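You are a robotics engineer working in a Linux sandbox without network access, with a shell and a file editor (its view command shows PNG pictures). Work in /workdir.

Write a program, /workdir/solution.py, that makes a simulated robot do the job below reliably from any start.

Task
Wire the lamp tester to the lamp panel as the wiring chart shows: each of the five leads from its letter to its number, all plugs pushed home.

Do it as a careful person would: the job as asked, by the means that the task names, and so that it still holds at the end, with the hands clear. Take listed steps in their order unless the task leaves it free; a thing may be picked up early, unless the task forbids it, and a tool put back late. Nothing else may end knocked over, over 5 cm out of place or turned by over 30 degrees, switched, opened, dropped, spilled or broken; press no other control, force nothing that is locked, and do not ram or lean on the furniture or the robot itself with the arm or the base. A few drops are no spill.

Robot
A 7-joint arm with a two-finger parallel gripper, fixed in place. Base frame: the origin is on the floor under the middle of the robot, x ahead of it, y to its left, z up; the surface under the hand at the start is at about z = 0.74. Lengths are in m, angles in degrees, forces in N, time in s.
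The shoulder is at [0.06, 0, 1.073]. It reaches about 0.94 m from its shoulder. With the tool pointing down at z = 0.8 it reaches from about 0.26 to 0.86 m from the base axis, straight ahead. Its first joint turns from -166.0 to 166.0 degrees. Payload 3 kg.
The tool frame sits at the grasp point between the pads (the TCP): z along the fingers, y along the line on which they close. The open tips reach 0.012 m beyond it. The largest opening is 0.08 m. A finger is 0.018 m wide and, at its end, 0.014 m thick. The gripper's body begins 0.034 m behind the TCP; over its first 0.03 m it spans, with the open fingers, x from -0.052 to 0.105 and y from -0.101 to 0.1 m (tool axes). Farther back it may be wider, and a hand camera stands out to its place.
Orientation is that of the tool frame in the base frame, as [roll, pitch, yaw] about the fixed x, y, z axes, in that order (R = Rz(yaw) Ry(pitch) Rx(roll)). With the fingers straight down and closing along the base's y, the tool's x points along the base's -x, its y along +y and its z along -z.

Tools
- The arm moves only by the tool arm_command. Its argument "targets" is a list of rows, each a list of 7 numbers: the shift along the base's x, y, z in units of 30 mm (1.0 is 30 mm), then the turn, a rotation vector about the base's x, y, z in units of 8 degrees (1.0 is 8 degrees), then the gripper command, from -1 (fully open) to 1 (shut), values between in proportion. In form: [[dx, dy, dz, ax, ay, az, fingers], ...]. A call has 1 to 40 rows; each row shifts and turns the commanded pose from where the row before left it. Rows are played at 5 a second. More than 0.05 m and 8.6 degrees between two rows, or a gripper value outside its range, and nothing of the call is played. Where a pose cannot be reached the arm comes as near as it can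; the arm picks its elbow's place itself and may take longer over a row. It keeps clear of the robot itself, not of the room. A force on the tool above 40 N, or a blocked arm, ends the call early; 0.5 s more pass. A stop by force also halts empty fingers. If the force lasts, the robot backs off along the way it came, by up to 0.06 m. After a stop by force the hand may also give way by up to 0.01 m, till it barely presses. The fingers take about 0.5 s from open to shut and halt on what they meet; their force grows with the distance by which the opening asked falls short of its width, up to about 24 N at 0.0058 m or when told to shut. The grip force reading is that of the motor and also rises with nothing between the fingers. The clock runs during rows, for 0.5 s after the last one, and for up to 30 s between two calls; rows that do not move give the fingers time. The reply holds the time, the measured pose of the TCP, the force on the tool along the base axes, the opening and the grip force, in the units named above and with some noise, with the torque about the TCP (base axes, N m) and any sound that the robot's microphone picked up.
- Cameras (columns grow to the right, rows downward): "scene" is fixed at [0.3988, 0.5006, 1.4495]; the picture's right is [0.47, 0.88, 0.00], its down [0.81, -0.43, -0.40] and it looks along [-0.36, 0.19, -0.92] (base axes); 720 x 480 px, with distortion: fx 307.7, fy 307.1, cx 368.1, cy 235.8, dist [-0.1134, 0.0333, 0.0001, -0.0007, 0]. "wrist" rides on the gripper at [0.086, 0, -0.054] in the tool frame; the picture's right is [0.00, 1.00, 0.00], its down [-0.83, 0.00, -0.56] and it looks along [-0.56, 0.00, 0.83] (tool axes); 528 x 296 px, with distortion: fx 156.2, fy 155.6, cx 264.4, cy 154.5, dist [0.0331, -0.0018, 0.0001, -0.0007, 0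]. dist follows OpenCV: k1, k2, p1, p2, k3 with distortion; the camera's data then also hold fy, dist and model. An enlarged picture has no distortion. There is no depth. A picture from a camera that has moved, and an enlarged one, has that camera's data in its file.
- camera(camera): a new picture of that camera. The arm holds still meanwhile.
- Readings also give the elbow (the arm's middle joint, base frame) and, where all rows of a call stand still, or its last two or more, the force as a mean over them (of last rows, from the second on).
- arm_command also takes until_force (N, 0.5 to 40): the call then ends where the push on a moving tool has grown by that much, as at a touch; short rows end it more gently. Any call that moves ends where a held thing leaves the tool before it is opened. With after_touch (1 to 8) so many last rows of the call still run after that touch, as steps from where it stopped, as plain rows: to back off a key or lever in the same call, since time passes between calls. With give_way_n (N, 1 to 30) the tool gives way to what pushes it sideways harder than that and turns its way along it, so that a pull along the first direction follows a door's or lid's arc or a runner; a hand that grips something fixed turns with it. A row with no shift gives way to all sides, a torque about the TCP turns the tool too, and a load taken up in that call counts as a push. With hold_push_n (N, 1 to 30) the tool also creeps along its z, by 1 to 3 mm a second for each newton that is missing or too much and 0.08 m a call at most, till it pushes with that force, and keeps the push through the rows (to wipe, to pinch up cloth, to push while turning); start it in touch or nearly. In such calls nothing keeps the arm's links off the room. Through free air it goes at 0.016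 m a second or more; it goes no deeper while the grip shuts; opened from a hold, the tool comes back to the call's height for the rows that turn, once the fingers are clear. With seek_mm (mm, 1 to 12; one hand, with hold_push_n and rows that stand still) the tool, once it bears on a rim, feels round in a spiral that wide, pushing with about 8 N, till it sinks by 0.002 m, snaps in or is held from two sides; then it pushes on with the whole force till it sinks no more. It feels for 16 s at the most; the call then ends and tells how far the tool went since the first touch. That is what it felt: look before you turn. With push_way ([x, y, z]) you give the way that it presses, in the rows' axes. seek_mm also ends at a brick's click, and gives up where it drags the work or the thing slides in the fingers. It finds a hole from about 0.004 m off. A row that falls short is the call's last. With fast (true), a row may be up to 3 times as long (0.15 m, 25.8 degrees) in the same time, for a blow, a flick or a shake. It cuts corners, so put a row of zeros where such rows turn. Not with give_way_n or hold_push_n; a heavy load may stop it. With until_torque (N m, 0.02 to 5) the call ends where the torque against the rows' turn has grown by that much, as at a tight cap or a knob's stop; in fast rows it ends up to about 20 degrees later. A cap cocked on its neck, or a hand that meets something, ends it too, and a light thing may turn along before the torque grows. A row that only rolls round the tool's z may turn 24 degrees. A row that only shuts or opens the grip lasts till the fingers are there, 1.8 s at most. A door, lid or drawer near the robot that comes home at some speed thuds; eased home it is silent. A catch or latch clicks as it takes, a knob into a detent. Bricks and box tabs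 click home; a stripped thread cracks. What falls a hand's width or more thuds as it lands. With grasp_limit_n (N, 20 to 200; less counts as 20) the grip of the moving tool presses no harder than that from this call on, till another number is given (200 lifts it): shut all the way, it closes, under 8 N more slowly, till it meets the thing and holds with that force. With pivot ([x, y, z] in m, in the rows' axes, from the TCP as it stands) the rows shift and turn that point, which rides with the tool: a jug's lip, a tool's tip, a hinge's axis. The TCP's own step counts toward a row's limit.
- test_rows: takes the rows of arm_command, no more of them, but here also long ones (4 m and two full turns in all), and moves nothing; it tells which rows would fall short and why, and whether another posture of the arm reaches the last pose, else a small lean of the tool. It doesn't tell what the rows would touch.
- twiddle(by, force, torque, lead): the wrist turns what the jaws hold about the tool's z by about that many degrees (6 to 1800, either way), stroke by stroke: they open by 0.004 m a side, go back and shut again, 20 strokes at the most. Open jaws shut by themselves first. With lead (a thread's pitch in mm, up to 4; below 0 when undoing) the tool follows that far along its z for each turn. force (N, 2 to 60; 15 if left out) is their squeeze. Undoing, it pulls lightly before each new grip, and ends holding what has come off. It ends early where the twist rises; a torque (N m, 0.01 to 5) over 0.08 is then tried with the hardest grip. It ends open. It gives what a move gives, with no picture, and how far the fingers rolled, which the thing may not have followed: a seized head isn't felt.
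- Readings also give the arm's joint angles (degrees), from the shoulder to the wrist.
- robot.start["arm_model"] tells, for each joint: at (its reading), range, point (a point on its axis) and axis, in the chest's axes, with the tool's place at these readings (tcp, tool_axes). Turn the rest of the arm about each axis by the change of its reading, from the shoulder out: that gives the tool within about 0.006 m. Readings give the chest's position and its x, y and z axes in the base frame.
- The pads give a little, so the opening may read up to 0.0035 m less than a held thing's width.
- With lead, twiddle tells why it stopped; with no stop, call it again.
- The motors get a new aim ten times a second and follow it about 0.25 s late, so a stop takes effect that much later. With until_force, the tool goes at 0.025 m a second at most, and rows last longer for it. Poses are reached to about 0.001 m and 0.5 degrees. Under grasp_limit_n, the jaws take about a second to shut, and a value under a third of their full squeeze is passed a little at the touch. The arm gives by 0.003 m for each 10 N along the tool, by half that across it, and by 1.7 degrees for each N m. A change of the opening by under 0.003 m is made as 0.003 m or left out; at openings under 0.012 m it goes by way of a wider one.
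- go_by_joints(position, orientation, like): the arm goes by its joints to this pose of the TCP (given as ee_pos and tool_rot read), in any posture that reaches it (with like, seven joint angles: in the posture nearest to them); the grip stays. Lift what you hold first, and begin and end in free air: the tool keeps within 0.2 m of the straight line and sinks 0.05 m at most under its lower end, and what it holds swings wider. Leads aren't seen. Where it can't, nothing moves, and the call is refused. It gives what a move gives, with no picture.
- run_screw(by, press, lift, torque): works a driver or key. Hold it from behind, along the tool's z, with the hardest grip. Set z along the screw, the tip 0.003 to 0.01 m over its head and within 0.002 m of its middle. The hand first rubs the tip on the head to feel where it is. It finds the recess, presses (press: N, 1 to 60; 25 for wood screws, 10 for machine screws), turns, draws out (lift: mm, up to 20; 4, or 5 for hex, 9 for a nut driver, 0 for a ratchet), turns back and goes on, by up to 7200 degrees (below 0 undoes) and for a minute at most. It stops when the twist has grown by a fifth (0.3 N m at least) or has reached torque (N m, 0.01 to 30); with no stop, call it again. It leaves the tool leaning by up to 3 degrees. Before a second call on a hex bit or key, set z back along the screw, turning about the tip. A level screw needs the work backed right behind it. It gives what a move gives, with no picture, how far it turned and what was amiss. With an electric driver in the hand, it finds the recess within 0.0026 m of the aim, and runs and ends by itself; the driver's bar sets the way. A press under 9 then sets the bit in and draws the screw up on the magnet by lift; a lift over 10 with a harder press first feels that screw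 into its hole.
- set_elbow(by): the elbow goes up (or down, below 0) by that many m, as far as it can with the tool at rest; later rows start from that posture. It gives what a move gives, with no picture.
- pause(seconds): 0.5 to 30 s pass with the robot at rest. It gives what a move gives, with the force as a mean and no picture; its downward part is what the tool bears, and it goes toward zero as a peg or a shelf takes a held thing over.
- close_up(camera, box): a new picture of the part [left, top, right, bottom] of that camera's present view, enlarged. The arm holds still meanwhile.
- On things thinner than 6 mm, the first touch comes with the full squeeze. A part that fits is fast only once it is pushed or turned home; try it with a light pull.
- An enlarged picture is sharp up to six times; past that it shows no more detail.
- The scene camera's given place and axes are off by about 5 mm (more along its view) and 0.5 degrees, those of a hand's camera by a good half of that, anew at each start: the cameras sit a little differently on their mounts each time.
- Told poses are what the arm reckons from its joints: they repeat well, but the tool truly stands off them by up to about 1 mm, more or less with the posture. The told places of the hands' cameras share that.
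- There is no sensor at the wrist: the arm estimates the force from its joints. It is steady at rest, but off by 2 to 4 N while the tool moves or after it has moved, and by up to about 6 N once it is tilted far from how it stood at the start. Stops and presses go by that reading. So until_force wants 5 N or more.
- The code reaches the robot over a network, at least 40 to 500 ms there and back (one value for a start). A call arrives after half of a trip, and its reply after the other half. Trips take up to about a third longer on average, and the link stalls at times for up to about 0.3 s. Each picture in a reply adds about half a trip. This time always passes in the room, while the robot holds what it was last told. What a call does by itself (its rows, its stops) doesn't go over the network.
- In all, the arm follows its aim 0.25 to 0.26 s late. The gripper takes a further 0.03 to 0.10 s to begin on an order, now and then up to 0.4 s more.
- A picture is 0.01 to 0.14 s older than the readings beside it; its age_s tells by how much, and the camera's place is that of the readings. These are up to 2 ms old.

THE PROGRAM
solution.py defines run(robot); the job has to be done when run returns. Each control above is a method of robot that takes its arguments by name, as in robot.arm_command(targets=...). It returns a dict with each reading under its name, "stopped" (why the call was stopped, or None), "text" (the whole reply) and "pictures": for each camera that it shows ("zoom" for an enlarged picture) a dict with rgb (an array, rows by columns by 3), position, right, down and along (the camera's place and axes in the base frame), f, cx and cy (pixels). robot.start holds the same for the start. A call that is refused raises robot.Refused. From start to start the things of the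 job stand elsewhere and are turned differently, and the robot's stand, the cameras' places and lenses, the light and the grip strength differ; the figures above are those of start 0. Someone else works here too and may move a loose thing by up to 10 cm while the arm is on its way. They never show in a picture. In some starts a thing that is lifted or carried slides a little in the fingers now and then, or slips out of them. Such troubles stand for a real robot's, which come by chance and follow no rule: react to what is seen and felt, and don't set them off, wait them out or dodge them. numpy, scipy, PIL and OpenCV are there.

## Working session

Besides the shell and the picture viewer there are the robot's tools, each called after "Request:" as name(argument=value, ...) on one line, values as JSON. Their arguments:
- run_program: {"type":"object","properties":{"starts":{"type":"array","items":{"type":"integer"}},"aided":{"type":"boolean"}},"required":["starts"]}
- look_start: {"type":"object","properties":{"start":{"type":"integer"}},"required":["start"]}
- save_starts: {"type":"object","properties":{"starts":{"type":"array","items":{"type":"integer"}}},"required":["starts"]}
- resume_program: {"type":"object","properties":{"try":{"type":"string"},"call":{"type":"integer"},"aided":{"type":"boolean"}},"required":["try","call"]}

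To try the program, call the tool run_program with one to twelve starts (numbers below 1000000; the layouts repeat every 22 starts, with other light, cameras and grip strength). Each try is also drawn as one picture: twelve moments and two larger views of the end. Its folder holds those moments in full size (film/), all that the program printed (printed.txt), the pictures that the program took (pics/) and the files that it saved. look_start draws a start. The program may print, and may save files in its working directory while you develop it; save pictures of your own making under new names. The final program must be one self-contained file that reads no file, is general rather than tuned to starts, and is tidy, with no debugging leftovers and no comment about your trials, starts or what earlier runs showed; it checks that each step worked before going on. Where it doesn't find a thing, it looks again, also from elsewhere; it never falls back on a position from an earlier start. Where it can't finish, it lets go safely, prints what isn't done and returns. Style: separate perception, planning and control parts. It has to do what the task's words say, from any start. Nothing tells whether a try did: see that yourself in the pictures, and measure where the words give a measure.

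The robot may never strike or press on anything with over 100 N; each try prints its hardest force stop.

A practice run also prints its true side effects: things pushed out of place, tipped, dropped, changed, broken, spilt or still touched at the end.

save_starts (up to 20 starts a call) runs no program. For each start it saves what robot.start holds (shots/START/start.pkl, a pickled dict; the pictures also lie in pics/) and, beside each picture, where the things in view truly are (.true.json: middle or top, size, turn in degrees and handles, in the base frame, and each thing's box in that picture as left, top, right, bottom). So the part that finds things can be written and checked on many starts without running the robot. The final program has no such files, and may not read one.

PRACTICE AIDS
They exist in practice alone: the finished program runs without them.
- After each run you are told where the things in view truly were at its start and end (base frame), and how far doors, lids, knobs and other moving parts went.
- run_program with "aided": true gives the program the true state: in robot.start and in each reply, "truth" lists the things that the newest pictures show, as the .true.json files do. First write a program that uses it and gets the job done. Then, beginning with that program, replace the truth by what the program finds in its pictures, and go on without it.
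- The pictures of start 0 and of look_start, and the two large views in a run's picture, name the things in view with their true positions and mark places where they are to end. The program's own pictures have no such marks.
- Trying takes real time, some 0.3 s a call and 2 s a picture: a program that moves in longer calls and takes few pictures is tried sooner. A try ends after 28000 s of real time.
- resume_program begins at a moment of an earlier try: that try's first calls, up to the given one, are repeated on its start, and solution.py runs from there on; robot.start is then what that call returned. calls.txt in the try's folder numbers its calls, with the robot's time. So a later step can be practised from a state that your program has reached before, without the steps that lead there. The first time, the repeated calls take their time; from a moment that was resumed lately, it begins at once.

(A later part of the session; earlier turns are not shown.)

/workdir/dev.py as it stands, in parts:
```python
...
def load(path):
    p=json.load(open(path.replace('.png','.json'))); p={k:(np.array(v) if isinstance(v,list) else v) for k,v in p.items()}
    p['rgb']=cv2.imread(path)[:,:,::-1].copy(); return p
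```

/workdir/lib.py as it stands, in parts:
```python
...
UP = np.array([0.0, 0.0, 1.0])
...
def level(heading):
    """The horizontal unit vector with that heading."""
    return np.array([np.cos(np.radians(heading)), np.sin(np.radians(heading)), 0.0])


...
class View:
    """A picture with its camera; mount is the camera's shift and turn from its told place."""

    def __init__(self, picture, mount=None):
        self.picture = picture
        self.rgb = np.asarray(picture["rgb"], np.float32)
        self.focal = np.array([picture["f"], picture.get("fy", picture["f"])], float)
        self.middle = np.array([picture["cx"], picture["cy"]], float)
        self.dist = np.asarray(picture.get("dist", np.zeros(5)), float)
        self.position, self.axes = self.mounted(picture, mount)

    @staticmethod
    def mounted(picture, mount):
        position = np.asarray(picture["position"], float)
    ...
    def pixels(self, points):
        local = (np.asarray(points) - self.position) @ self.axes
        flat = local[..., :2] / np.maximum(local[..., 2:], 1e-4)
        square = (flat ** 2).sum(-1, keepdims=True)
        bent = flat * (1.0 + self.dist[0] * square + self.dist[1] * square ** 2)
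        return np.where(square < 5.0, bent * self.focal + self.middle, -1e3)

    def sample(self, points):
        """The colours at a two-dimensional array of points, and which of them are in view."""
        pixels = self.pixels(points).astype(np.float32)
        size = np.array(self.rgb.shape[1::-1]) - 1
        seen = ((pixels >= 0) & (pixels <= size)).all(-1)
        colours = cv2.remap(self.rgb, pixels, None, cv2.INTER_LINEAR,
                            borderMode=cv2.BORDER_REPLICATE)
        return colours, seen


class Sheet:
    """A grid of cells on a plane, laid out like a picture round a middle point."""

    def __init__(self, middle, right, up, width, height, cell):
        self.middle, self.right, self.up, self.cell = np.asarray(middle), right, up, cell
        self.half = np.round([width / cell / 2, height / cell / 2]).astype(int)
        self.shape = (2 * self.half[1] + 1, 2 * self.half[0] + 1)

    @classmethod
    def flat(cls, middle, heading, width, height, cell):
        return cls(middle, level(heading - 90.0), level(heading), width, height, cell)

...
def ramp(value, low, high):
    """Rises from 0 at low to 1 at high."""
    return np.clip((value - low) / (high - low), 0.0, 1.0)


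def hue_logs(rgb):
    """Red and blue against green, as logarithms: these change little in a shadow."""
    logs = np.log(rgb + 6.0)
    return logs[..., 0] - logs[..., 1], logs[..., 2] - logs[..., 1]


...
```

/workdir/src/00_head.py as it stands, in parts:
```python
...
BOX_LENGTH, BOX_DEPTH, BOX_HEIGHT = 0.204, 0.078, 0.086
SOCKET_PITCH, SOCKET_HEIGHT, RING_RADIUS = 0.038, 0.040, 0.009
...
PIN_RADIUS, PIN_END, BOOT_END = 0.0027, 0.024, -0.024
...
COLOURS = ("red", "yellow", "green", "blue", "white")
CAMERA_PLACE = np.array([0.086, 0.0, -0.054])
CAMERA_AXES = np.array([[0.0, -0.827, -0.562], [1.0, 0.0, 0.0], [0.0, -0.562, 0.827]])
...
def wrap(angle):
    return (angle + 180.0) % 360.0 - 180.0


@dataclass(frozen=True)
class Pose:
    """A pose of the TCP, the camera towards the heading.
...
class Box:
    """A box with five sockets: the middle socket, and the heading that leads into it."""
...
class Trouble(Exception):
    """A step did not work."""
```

View /workdir/v/a.png

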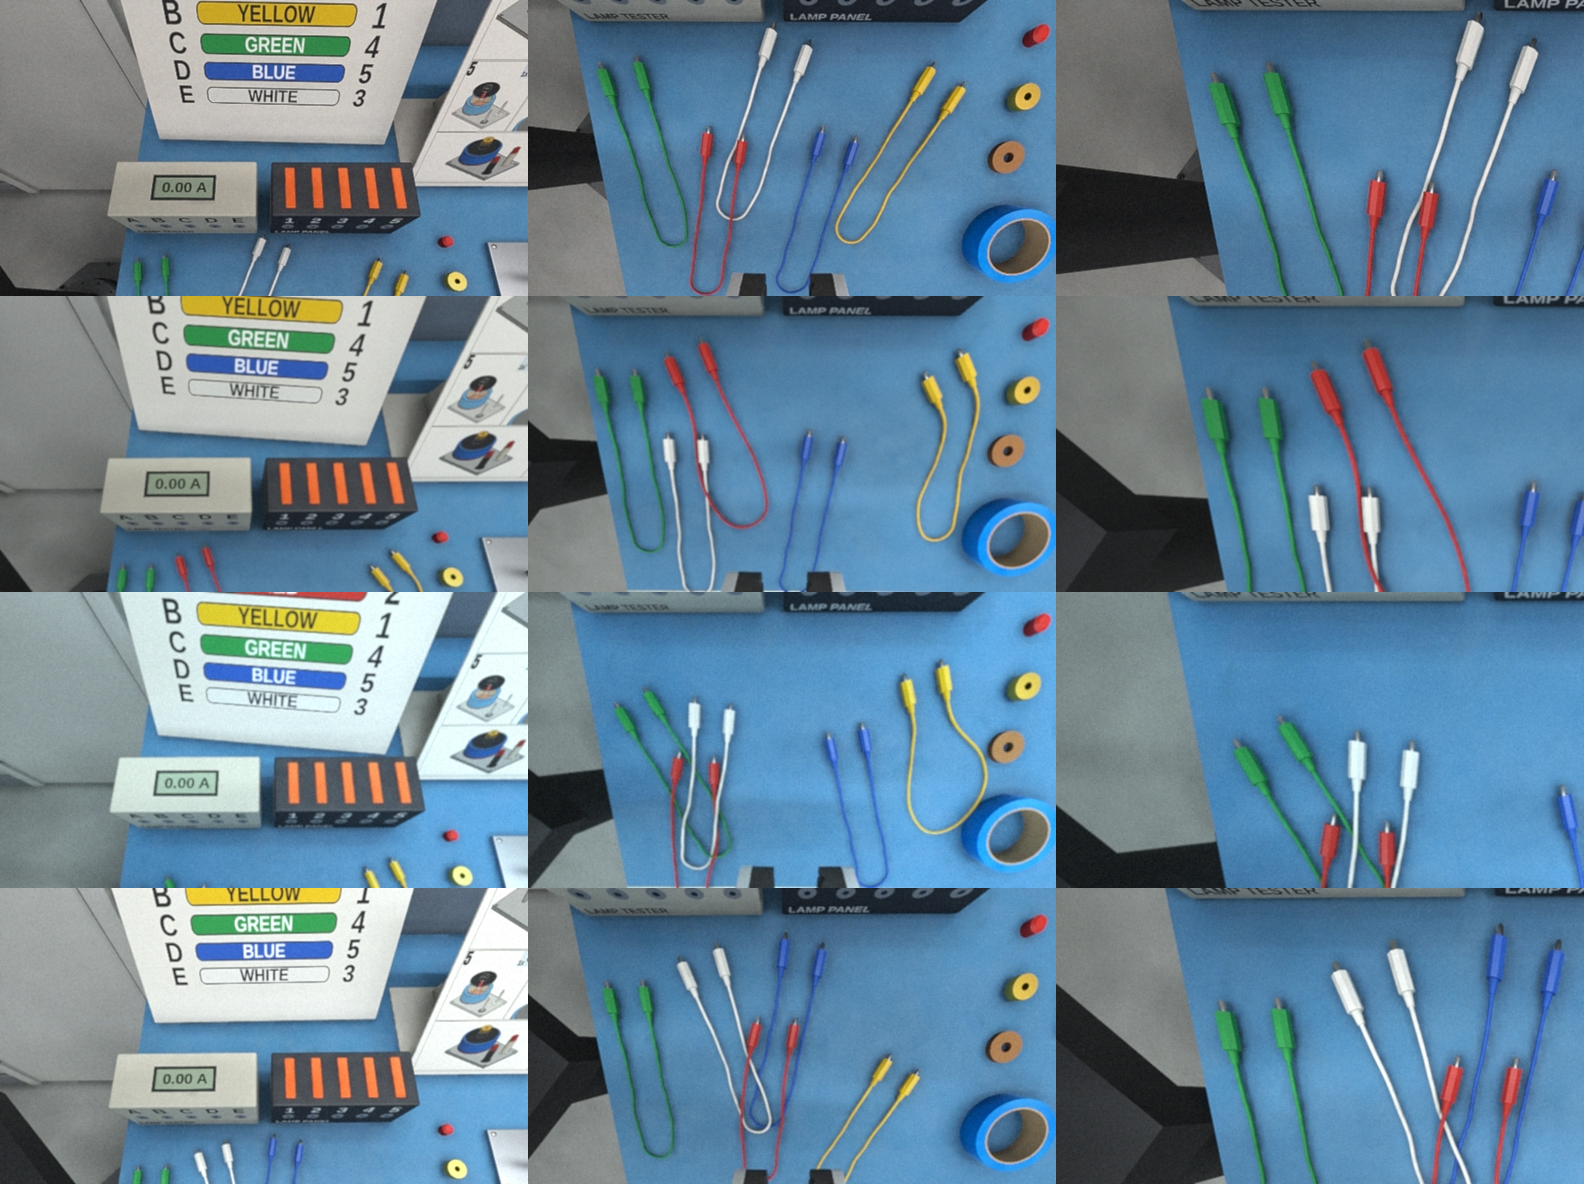

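View /workdir/v/b.png

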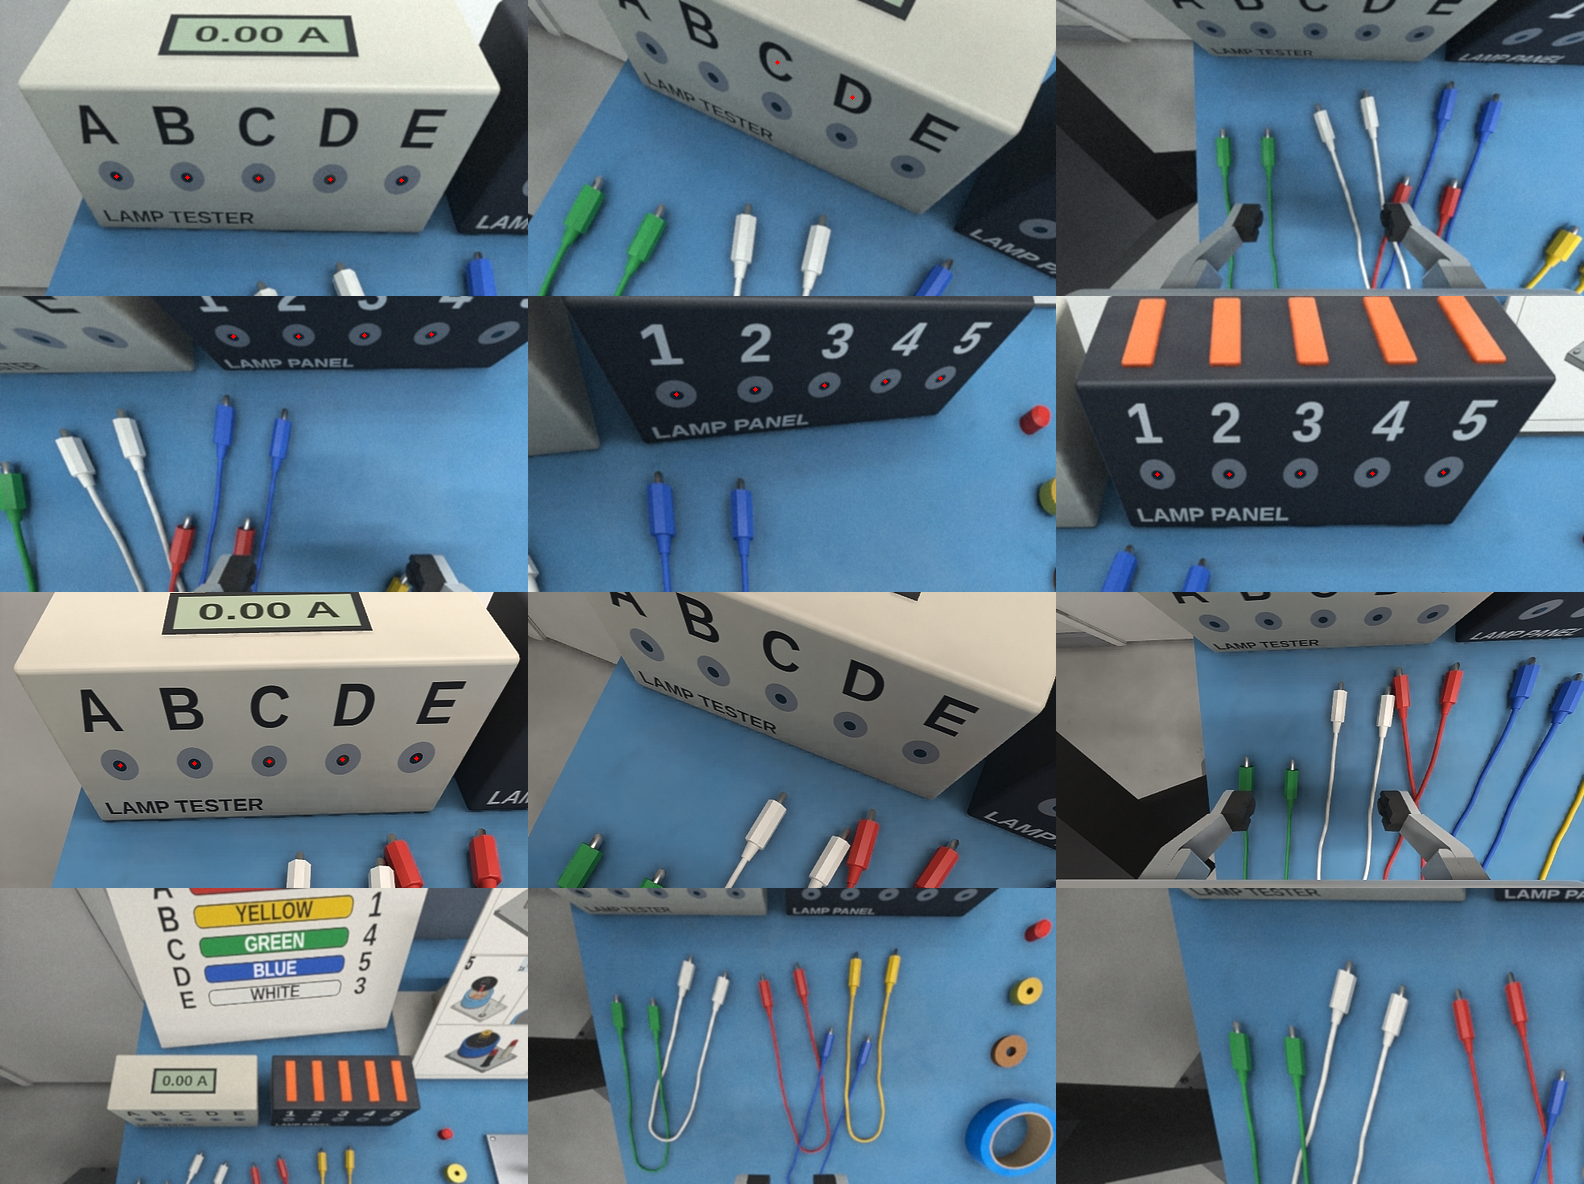

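```bash
cd /workdir; cat > t7.py <<'EOF'
from lib import *
import pickle
np.set_printoptions(suppress=True,precision=2,linewidth=200)
for i in (1,7,8,9,16,6):
    D=pickle.load(open(f'runs/009_start{i}/D.pkl','rb'))
    v=View(D['survey'][0],D['mount']); out={}
    for t in D['truth']:
        if 'plug' in t['name']:
            h=level(t['yaw']-90); pts=np.array(t['centre'])+np.linspace(-.008,.008,9)[:,None,None]*h+np.linspace(-.002,.002,3)[None,:,None]*np.cross(UP,h)+UP*0.004
            out.setdefault(t['name'][:-5],[]).append(np.median(v.sample(pts)[0].reshape(-1,3),0))
    r,b=hue_logs(v.rgb); m=(r<-0.25)&(b>0.1); mat=np.median(v.rgb[m],0)
    print(i,'mat',mat,np.array(hue_logs(mat)),np.percentile(r[m],[5,95]),np.percentile(b[m],[5,90]),' '.join(f'{k} {np.mean(x,0).round()} {np.array(hue_logs(np.mean(x,0)))}' for k,x in sorted(out.items())))
EOF
python3 t7.py
```

```text
1 mat [ 82. 126. 163.] [-0.41  0.25] [-0.48 -0.35] [0.22 0.28] blue [ 79. 109. 185.] [-0.3   0.51] green [ 52. 138.  77.] [-0.91 -0.55] red [194.  78.  75.] [ 0.87 -0.03] white [214. 211. 208.] [ 0.01 -0.02] yellow [231. 194.  70.] [ 0.17 -0.97]
7 mat [ 85. 135. 174.] [-0.44  0.24] [-0.51 -0.38] [0.22 0.27] blue [ 80. 113. 192.] [-0.33  0.51] green [ 50. 134.  75.] [-0.91 -0.55] red [176.  60.  56.] [ 1.01 -0.06] white [231. 235. 232.] [-0.02 -0.01] yellow [233. 202.  64.] [ 0.14 -1.09]
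8 mat [ 86. 149. 197.] [-0.52  0.27] [-0.6  -0.41] [0.24 0.31] blue [ 94. 139. 233.] [-0.37  0.5 ] green [ 52. 153.  91.] [-1.01 -0.49] red [184.  80.  78.] [ 0.79 -0.02] white [224. 248. 252.] [-0.1   0.02] yellow [242. 235. 101.] [ 0.03 -0.81]
9 mat [ 84. 134. 173.] [-0.44  0.25] [-0.52 -0.38] [0.22 0.28] blue [ 54.  93. 169.] [-0.51  0.57] green [ 53. 141.  80.] [-0.92 -0.54] red [168.  65.  76.] [0.89 0.13] white [199. 205. 204.] [-0.03 -0.01] yellow [208. 194. 117.] [ 0.07 -0.48]
16 mat [ 83. 127. 162.] [-0.4   0.23] [-0.48 -0.35] [0.21 0.26] blue [ 88. 115. 186.] [-0.25  0.46] green [ 50. 132.  73.] [-0.89 -0.56] red [191.  79.  75.] [ 0.84 -0.04] white [214. 213. 206.] [ 0.01 -0.03] yellow [225. 191.  72.] [ 0.16 -0.93]
6 mat [ 87. 129. 160.] [-0.37  0.21] [-0.45 -0.32] [0.18 0.24] blue [ 77. 108. 186.] [-0.32  0.52] green [ 54. 136.  72.] [-0.87 -0.61] red [193.  69.  63.] [ 0.98 -0.09] white [227. 218. 205.] [ 0.04 -0.06] yellow [251. 211.  81.] [ 0.17 -0.92]
```

```bash
cd /workdir; cat > src/40_leads.py <<'EOF'

# ---- the leads on the bench -----------------------------------------------------------

def mat_hue(rgb):
    """The hue of the blue mat, which tells the picture's colour cast."""
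    red, blue = hue_logs(rgb)
    bluish = (red < -0.22) & (red > -0.8) & (blue > 0.08) & (blue < 0.42) & (rgb[..., 1] > 40)
    if bluish.sum() < 200:
        raise Trouble("the bench's mat is not in view")
    return np.array([np.median(red[bluish]), np.median(blue[bluish])])


def lead_shades(rgb, hue, spread):
    """How much each pixel looks like each lead, and like the mat, from 0 to 1."""
    red, blue = np.subtract(hue_logs(rgb), hue[:, None, None])
    mat = ramp(-np.abs(red), -0.2, -0.12) * ramp(-np.abs(blue), -0.14, -0.08)
    weight = mat.astype(np.float32) + 1e-4
    around = (cv2.GaussianBlur(rgb * weight[..., None], (0, 0), spread)
              / cv2.GaussianBlur(weight, (0, 0), spread)[..., None])
    brighter = np.log((rgb + 6.0) / (around + 6.0))
    shades = {
        "red": ramp(red, 0.5, 0.8) * ramp(blue + 0.5 * red, -0.15, 0.05),
        "yellow": ramp(-blue, 0.35, 0.65) * ramp(red, 0.0, 0.15) * ramp(-blue - 0.5 * red, 0.1, 0.3),
        "green": ramp(-blue, 0.15, 0.45) * ramp(-red, -0.05, 0.1),
        "blue": ramp(blue, 0.07, 0.2) * ramp(-np.abs(red), -0.55, -0.4) * ramp(rgb[..., 2], 35, 55),
        "white": (ramp(brighter[..., 0], 0.25, 0.55) * ramp(brighter[..., 2], -0.2, -0.05)
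                  * ramp(red, 0.1, 0.25) * ramp(-red, -0.7, -0.58) * ramp(blue, -0.48, -0.38)),
    }
    return {name: shade.astype(np.float32) for name, shade in shades.items()}, mat


@dataclass
class Plug:
    """A plug that lies on the bench: the middle of its body, and where its pin points."""
    colour: str
    centre: np.ndarray
    heading: float
    score: float = 0.0

    def at(self, ahead, left=0.0):
        return (self.centre + np.multiply.outer(ahead, level(self.heading))
                + np.multiply.outer(left, level(self.heading + 90.0)))


def patch(ahead, aside):
    """Sample points (ahead, aside) over a range of each, in mm steps and on both sides."""
    along = np.arange(ahead[0], ahead[1] + 1e-6, 0.002)
    across = np.arange(aside[0], aside[1] + 1e-6, 0.001)
    return np.stack(np.meshgrid(along, np.concatenate([across, -across]))).reshape(2, -1)


PLUG_BODY = patch((-0.013, 0.013), (0.0005, 0.0055))
PLUG_FLANKS = np.hstack([patch((-0.013, 0.013), (0.007, 0.010)), patch((-0.023, -0.016), (0.0055, 0.0085))])
PLUG_NOSE = np.hstack([patch((0.0155, 0.0215), (0.0035, 0.0065)), patch((0.026, 0.032), (0.0005, 0.0015))])
PLUG_TAIL = np.hstack([patch((-0.023, -0.015), (0.0005, 0.0025)), patch((-0.036, -0.024), (0.0005, 0.0005))])


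class BenchMap:
    """What lies on the bench in front of the boxes, seen from above in one view."""

    def __init__(self, view, sheet, boxes, hue=None):
        self.sheet = sheet
        points = sheet.points()
        rgb, self.seen = view.sample(points)
        self.seen &= ~view.behind_hand(points)
        for box in boxes:
            self.seen &= ~behind_box(view.position, points, box)
        self.hue = mat_hue(rgb[self.seen]) if hue is None else hue
        shades, mat = lead_shades(rgb, self.hue, 0.008 / sheet.cell)
        self.mat = (mat > 0.5) & self.seen
        self.top = self.bench_top()
        self.shades = {name: shade * self.seen for name, shade in shades.items()}
        self.shades["white"] *= self.top
        self.rgb = rgb

    def bench_top(self):
        """The cells over the bench: the hull of the mat, a little inside its edges."""
        size = int(round(0.012 / self.sheet.cell)) | 1
        solid = cv2.morphologyEx(self.mat.astype(np.uint8), cv2.MORPH_OPEN, np.ones((size, size)))
        top = np.zeros(self.sheet.shape, np.uint8)
        if solid.any():
            cv2.fillConvexPoly(top, cv2.convexHull(cv2.findNonZero(solid)), 1)
        return cv2.erode(top, np.ones((size // 3 | 1,) * 2)).astype(bool)

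    def read(self, layer, points, outside=0.0):
        cells = self.sheet.cells(points)
        return ndimage.map_coordinates(np.asarray(layer, np.float32), [cells[..., 1], cells[..., 0]],
                                       order=1, cval=outside)

    def others(self, colour):
        return np.max([shade for name, shade in self.shades.items() if name != colour], axis=0)

    def plugs(self, colour):
        """The plugs of that colour, best first."""
        own = self.shades[colour]
        covered = np.maximum(own, 0.55 * np.maximum(self.others(colour), ~self.seen))
        solid = cv2.GaussianBlur(own, (0, 0), 0.0035 / self.sheet.cell)
        peaks = (solid > 0.55) & (solid == ndimage.maximum_filter(solid, int(0.012 / self.sheet.cell)))
        labels, count = ndimage.label(peaks)
        cells = ndimage.center_of_mass(peaks, labels, range(1, count + 1))
        found = [self.fit_plug(colour, own, covered, self.sheet.points(cell[::-1])) for cell in cells]
        plugs = []
        for plug in sorted(found, key=lambda plug: -plug.score):
            if plug.score > 0.55 and all(np.linalg.norm(plug.centre - p.centre) > 0.011 for p in plugs):
                plugs.append(plug)
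        return plugs

    def fit_plug(self, colour, own, covered, near):
        def likeness(centres, headings):
            turn = np.radians(headings)[:, None]

            def mean(layer, part):
                x = centres[:, :1] + part[0] * np.cos(turn) - part[1] * np.sin(turn)
                y = centres[:, 1:2] + part[0] * np.sin(turn) + part[1] * np.cos(turn)
                return self.read(layer, np.stack([x, y, np.zeros_like(x)], -1)).mean(1)
            tail = mean(covered, PLUG_TAIL)
            return (mean(covered, PLUG_BODY) * (0.6 + 0.4 * tail)
                    - 0.7 * mean(own, PLUG_FLANKS) - 0.35 * mean(own, PLUG_NOSE))

        def best(trials):
            scores = likeness(np.array([t[0] for t in trials]), np.array([t[1] for t in trials]))
            return Plug(colour, *trials[int(scores.argmax())], float(scores.max()))

        plug = best([(near + level(heading) * shift, heading) for heading in range(0, 360, 12)
                     for shift in np.arange(-0.012, 0.0121, 0.003)])
        for step in (1.0, 1.0, 0.5, 0.25):
            plug = best([(plug.at(0.002 * step * a, 0.001 * step * b), plug.heading + 4.0 * step * c)
                         for a in (0, -1, 1) for b in (0, -1, 1) for c in (0, -1, 1)])
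        return plug

    def cord(self, colour, start, heading, length):
        """The line that a cord takes from a point on, in steps of 4 mm, as far as it shows."""
        own = cv2.GaussianBlur(self.shades[colour], (0, 0), 0.001 / self.sheet.cell)
        layer = np.maximum(own, 0.3 * np.maximum(self.others(colour), ~self.seen))
        bends = np.array([0.0, -4.0, 4.0, -9.0, 9.0, -16.0, 16.0])
        lines, headings, scores = start[None, None], np.array([heading], float), np.zeros(1)
        for _ in range(int(length / 0.004)):
            turned = (headings[:, None] + bends).ravel()
            step = 0.004 * np.column_stack([np.cos(np.radians(turned)), np.sin(np.radians(turned)), 0 * turned])
            ends = np.repeat(lines[:, -1], len(bends), 0) + step
            gains = (scores[:, None] - (bends / 30.0) ** 2).ravel() + self.read(layer, ends)
            keep = np.argsort(-gains)[:60]
            lines = np.concatenate([lines[keep // len(bends)], ends[keep, None]], 1)
            headings, scores = turned[keep], gains[keep]
        shown = np.cumsum(self.read(own, lines[0]) - 0.3)
        return lines[0][:int(shown.argmax()) + 1]


def behind_box(eye, points, box):
    """Which points the box hides from the eye, or stands on."""
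    frame = np.column_stack([box.right, box.inward, UP])
    start, way = (eye - box.centre) @ frame, (points - eye) @ frame
    way = np.where(np.abs(way) < 1e-9, 1e-9, way)
    low = (np.array([-BOX_LENGTH / 2 - 0.002, -0.002, -0.1]) - start) / way
    high = (np.array([BOX_LENGTH / 2 + 0.002, 1.0, BOX_HEIGHT - SOCKET_HEIGHT]) - start) / way
    enter, leave = np.minimum(low, high).max(-1), np.maximum(low, high).min(-1)
    return (enter < leave) & (enter < 1.0)

EOF
python3 - <<'EOF'
s=open('/workdir/src/10_view.py').read()
s=s.replace('''    """A picture with its camera; mount is the camera's shift and turn from its told place."""

    def __init__(self, picture, mount=None):
        self.picture = picture
''','''    """A picture with its camera.

    mount is the camera's shift and turn from its told place; hand is the TCP's place, its
    axes and the opening of the fingers at the time.
    """

    def __init__(self, picture, mount=None, hand=None):
        self.picture, self.hand = picture, hand
''')
s=s.replace('''        return colours, seen

''','''        return colours, seen

    def behind_hand(self, points):
        """Which of a two-dimensional array of points the fingers hide."""
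        position, axes, opening = self.hand
        mask = np.zeros(self.rgb.shape[:2], np.uint8)
        for low, high in finger_blocks(opening):
            outline = self.pixels(position + block_corners(low - 0.002, high + 0.002) @ axes.T)
            cv2.fillConvexPoly(mask, cv2.convexHull(outline.astype(np.int32)), 1)
        return cv2.remap(mask, self.pixels(points).astype(np.float32), None, cv2.INTER_NEAREST) > 0

''')
open('/workdir/src/10_view.py','w').write(s)
s=open('/workdir/src/00_head.py').read()
s=s.replace('''@dataclass(frozen=True)
class Pose''','''def block_corners(low, high):
    return np.array([[x, y, z] for x in (low[0], high[0]) for y in (low[1], high[1])
                     for z in (low[2], high[2])])


def finger_blocks(opening):
    """Each finger's pad and link, as the low and high corners of blocks in the tool frame."""
    blocks = []
    for side in (-1.0, 1.0):
        for wide, inner, outer, back, front in ((0.009, 0.0, 0.0145, -0.007, 0.012),
                                                (0.0105, 0.008, 0.026, -0.034, -0.007)):
            span = sorted([side * (opening / 2 + inner), side * (opening / 2 + outer)])
            blocks.append((np.array([-wide, span[0], back]), np.array([wide, span[1], front])))
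    return blocks


@dataclass(frozen=True)
class Pose''')
open('/workdir/src/00_head.py','w').write(s)
EOF
cat > mk.sh <<'EOF'
cat src/*.py > lib.py
EOF
sh mk.sh; cat > viz.py <<'EOF'
from lib import *
PAL=dict(red=(255,0,0),yellow=(255,255,0),green=(0,255,0),blue=(60,60,255),white=(255,255,255))
def draw(m,plugs=(),lines=()):
    seg=np.zeros(m.sheet.shape+(3,))+40*m.top[...,None]+30*m.seen[...,None]
    for k,s in m.shades.items(): seg=seg*(1-s[...,None])+s[...,None]*np.array(PAL[k])
    seg=np.clip(seg,0,255).astype(np.uint8); im=np.clip(m.rgb,0,255).astype(np.uint8).copy()
    for p in plugs:
        c=m.sheet.cells(p.at(np.array([-.014,.014,.024,.014,-.014]),np.array([-.006,-.006,0,.006,.006])))
        cv2.polylines(im,[np.round(c*16).astype(np.int32)],True,(255,0,255),1,cv2.LINE_AA,4)
    for l in lines: cv2.polylines(im,[np.round(m.sheet.cells(l)*16).astype(np.int32)],False,(0,0,0),1,cv2.LINE_AA,4)
    return im,seg
EOF
cat > t8.py <<'EOF'
from viz import *
import pickle,time
rows=[]
for i in (1,7,8,9,16,6):
    D=pickle.load(open(f'runs/009_start{i}/D.pkl','rb')); p=D['survey'][0]
    boxes=[Box(*b) for b in D['boxes2']]
    R=np.column_stack([p['right'],p['down'],p['along']])@CAMERA_AXES.T
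    v=View(p,D['mount'],(p['position']-R@CAMERA_PLACE,R,0.02))
    mid=(boxes[0].centre+boxes[1].centre)/2+0.02*boxes[0].right-0.15*boxes[0].inward; mid[2]=0.747
    t=time.time(); m=BenchMap(v,Sheet.flat(mid,boxes[0].heading,0.62,0.34,0.001),boxes); t1=time.time()
    P=[q for c in COLOURS for q in m.plugs(c)]; t2=time.time()
    L=[m.cord(q.colour,q.at(BOOT_END),q.heading+180,0.2) for q in P]
    s=''
    for q in P:
        T=min([t for t in D['truth'] if t['name']==q.colour+' plug'],key=lambda t:np.linalg.norm(t['centre']-q.centre)); e=(q.centre-T['centre'])*1000
        s+=f' {q.colour[0]}{q.score:.2f}({e@level(q.heading):.1f},{e@level(q.heading+90):.1f},{wrap(q.heading-T["yaw"]+90):.0f})'
    print(i,f'{t1-t:.1f} {t2-t1:.1f} {time.time()-t2:.1f}',s)
    rows.append(np.hstack(draw(m,P,L)))
cv2.imwrite('v/a.png',np.vstack([rows[k] for k in (1,2,3,5)])[:,:,::-1])
EOF
python3 t8.py
```

```text
1 0.2 0.2 0.1  r0.91(1.6,-0.0,0) r0.91(1.6,0.2,-1) y0.94(2.3,0.8,-1) y0.90(2.3,0.7,-1) g0.89(2.8,-1.1,2) g0.82(2.2,-0.7,2) b0.90(1.9,0.0,-1) b0.89(1.5,0.2,-1) w0.96(2.1,0.7,1) w0.92(2.5,-0.2,1)
7 0.1 0.3 0.0  r0.91(3.2,-0.8,0) r0.89(2.8,-0.2,1) y0.87(2.3,-0.1,0) y0.82(2.5,0.0,0) g0.85(1.8,-0.3,1) g0.79(1.9,-1.0,2) b0.90(1.8,0.5,-1) b0.89(2.0,0.5,0) w0.95(2.1,0.1,1) w0.88(2.1,0.6,1)
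8 0.1 0.4 0.1  r0.87(1.8,-0.5,-1) r0.84(1.7,0.2,1) r0.55(117.5,24.1,167) y0.91(1.5,1.0,-1) y0.86(1.2,1.0,0) g0.92(2.8,-1.3,1) g0.88(3.0,-1.4,1) b0.86(1.1,1.3,0) b0.86(1.1,0.8,-1) w0.92(2.3,0.3,0) w0.86(3.3,0.7,2)
9 0.1 0.3 0.1  r0.95(-0.3,3.4,0) r0.92(-1.4,3.3,-1) y0.93(-1.3,4.2,-1) y0.89(-1.2,4.5,-1) g0.88(-0.3,2.4,1) g0.83(-0.7,2.4,1) b0.91(-0.1,3.6,1) b0.90(0.2,4.3,-1) w0.93(1.2,4.0,0) w0.93(2.4,3.9,1)
16 0.1 0.4 0.1  r0.95(1.1,1.1,0) r0.95(0.8,0.2,-1) r0.55(-268.9,57.7,100) y0.96(1.0,1.2,0) y0.94(0.9,1.3,-1) g0.87(0.5,-0.2,0) g0.82(-0.0,-0.8,1) b0.90(0.6,1.1,-1) b0.89(-0.1,1.1,0) w0.91(0.9,0.2,0) w0.87(1.2,-0.5,0)
6 0.1 0.2 0.1  r0.96(0.8,1.4,-180) r0.91(1.3,1.2,-180) y0.92(0.5,1.5,-1) y0.89(1.7,2.0,-2) g0.88(-0.7,0.3,0) g0.82(-0.4,0.2,1) b0.94(1.0,1.8,0) b0.92(1.5,2.0,0) w0.95(0.2,1.1,2) w0.93(0.5,0.3,0)
```

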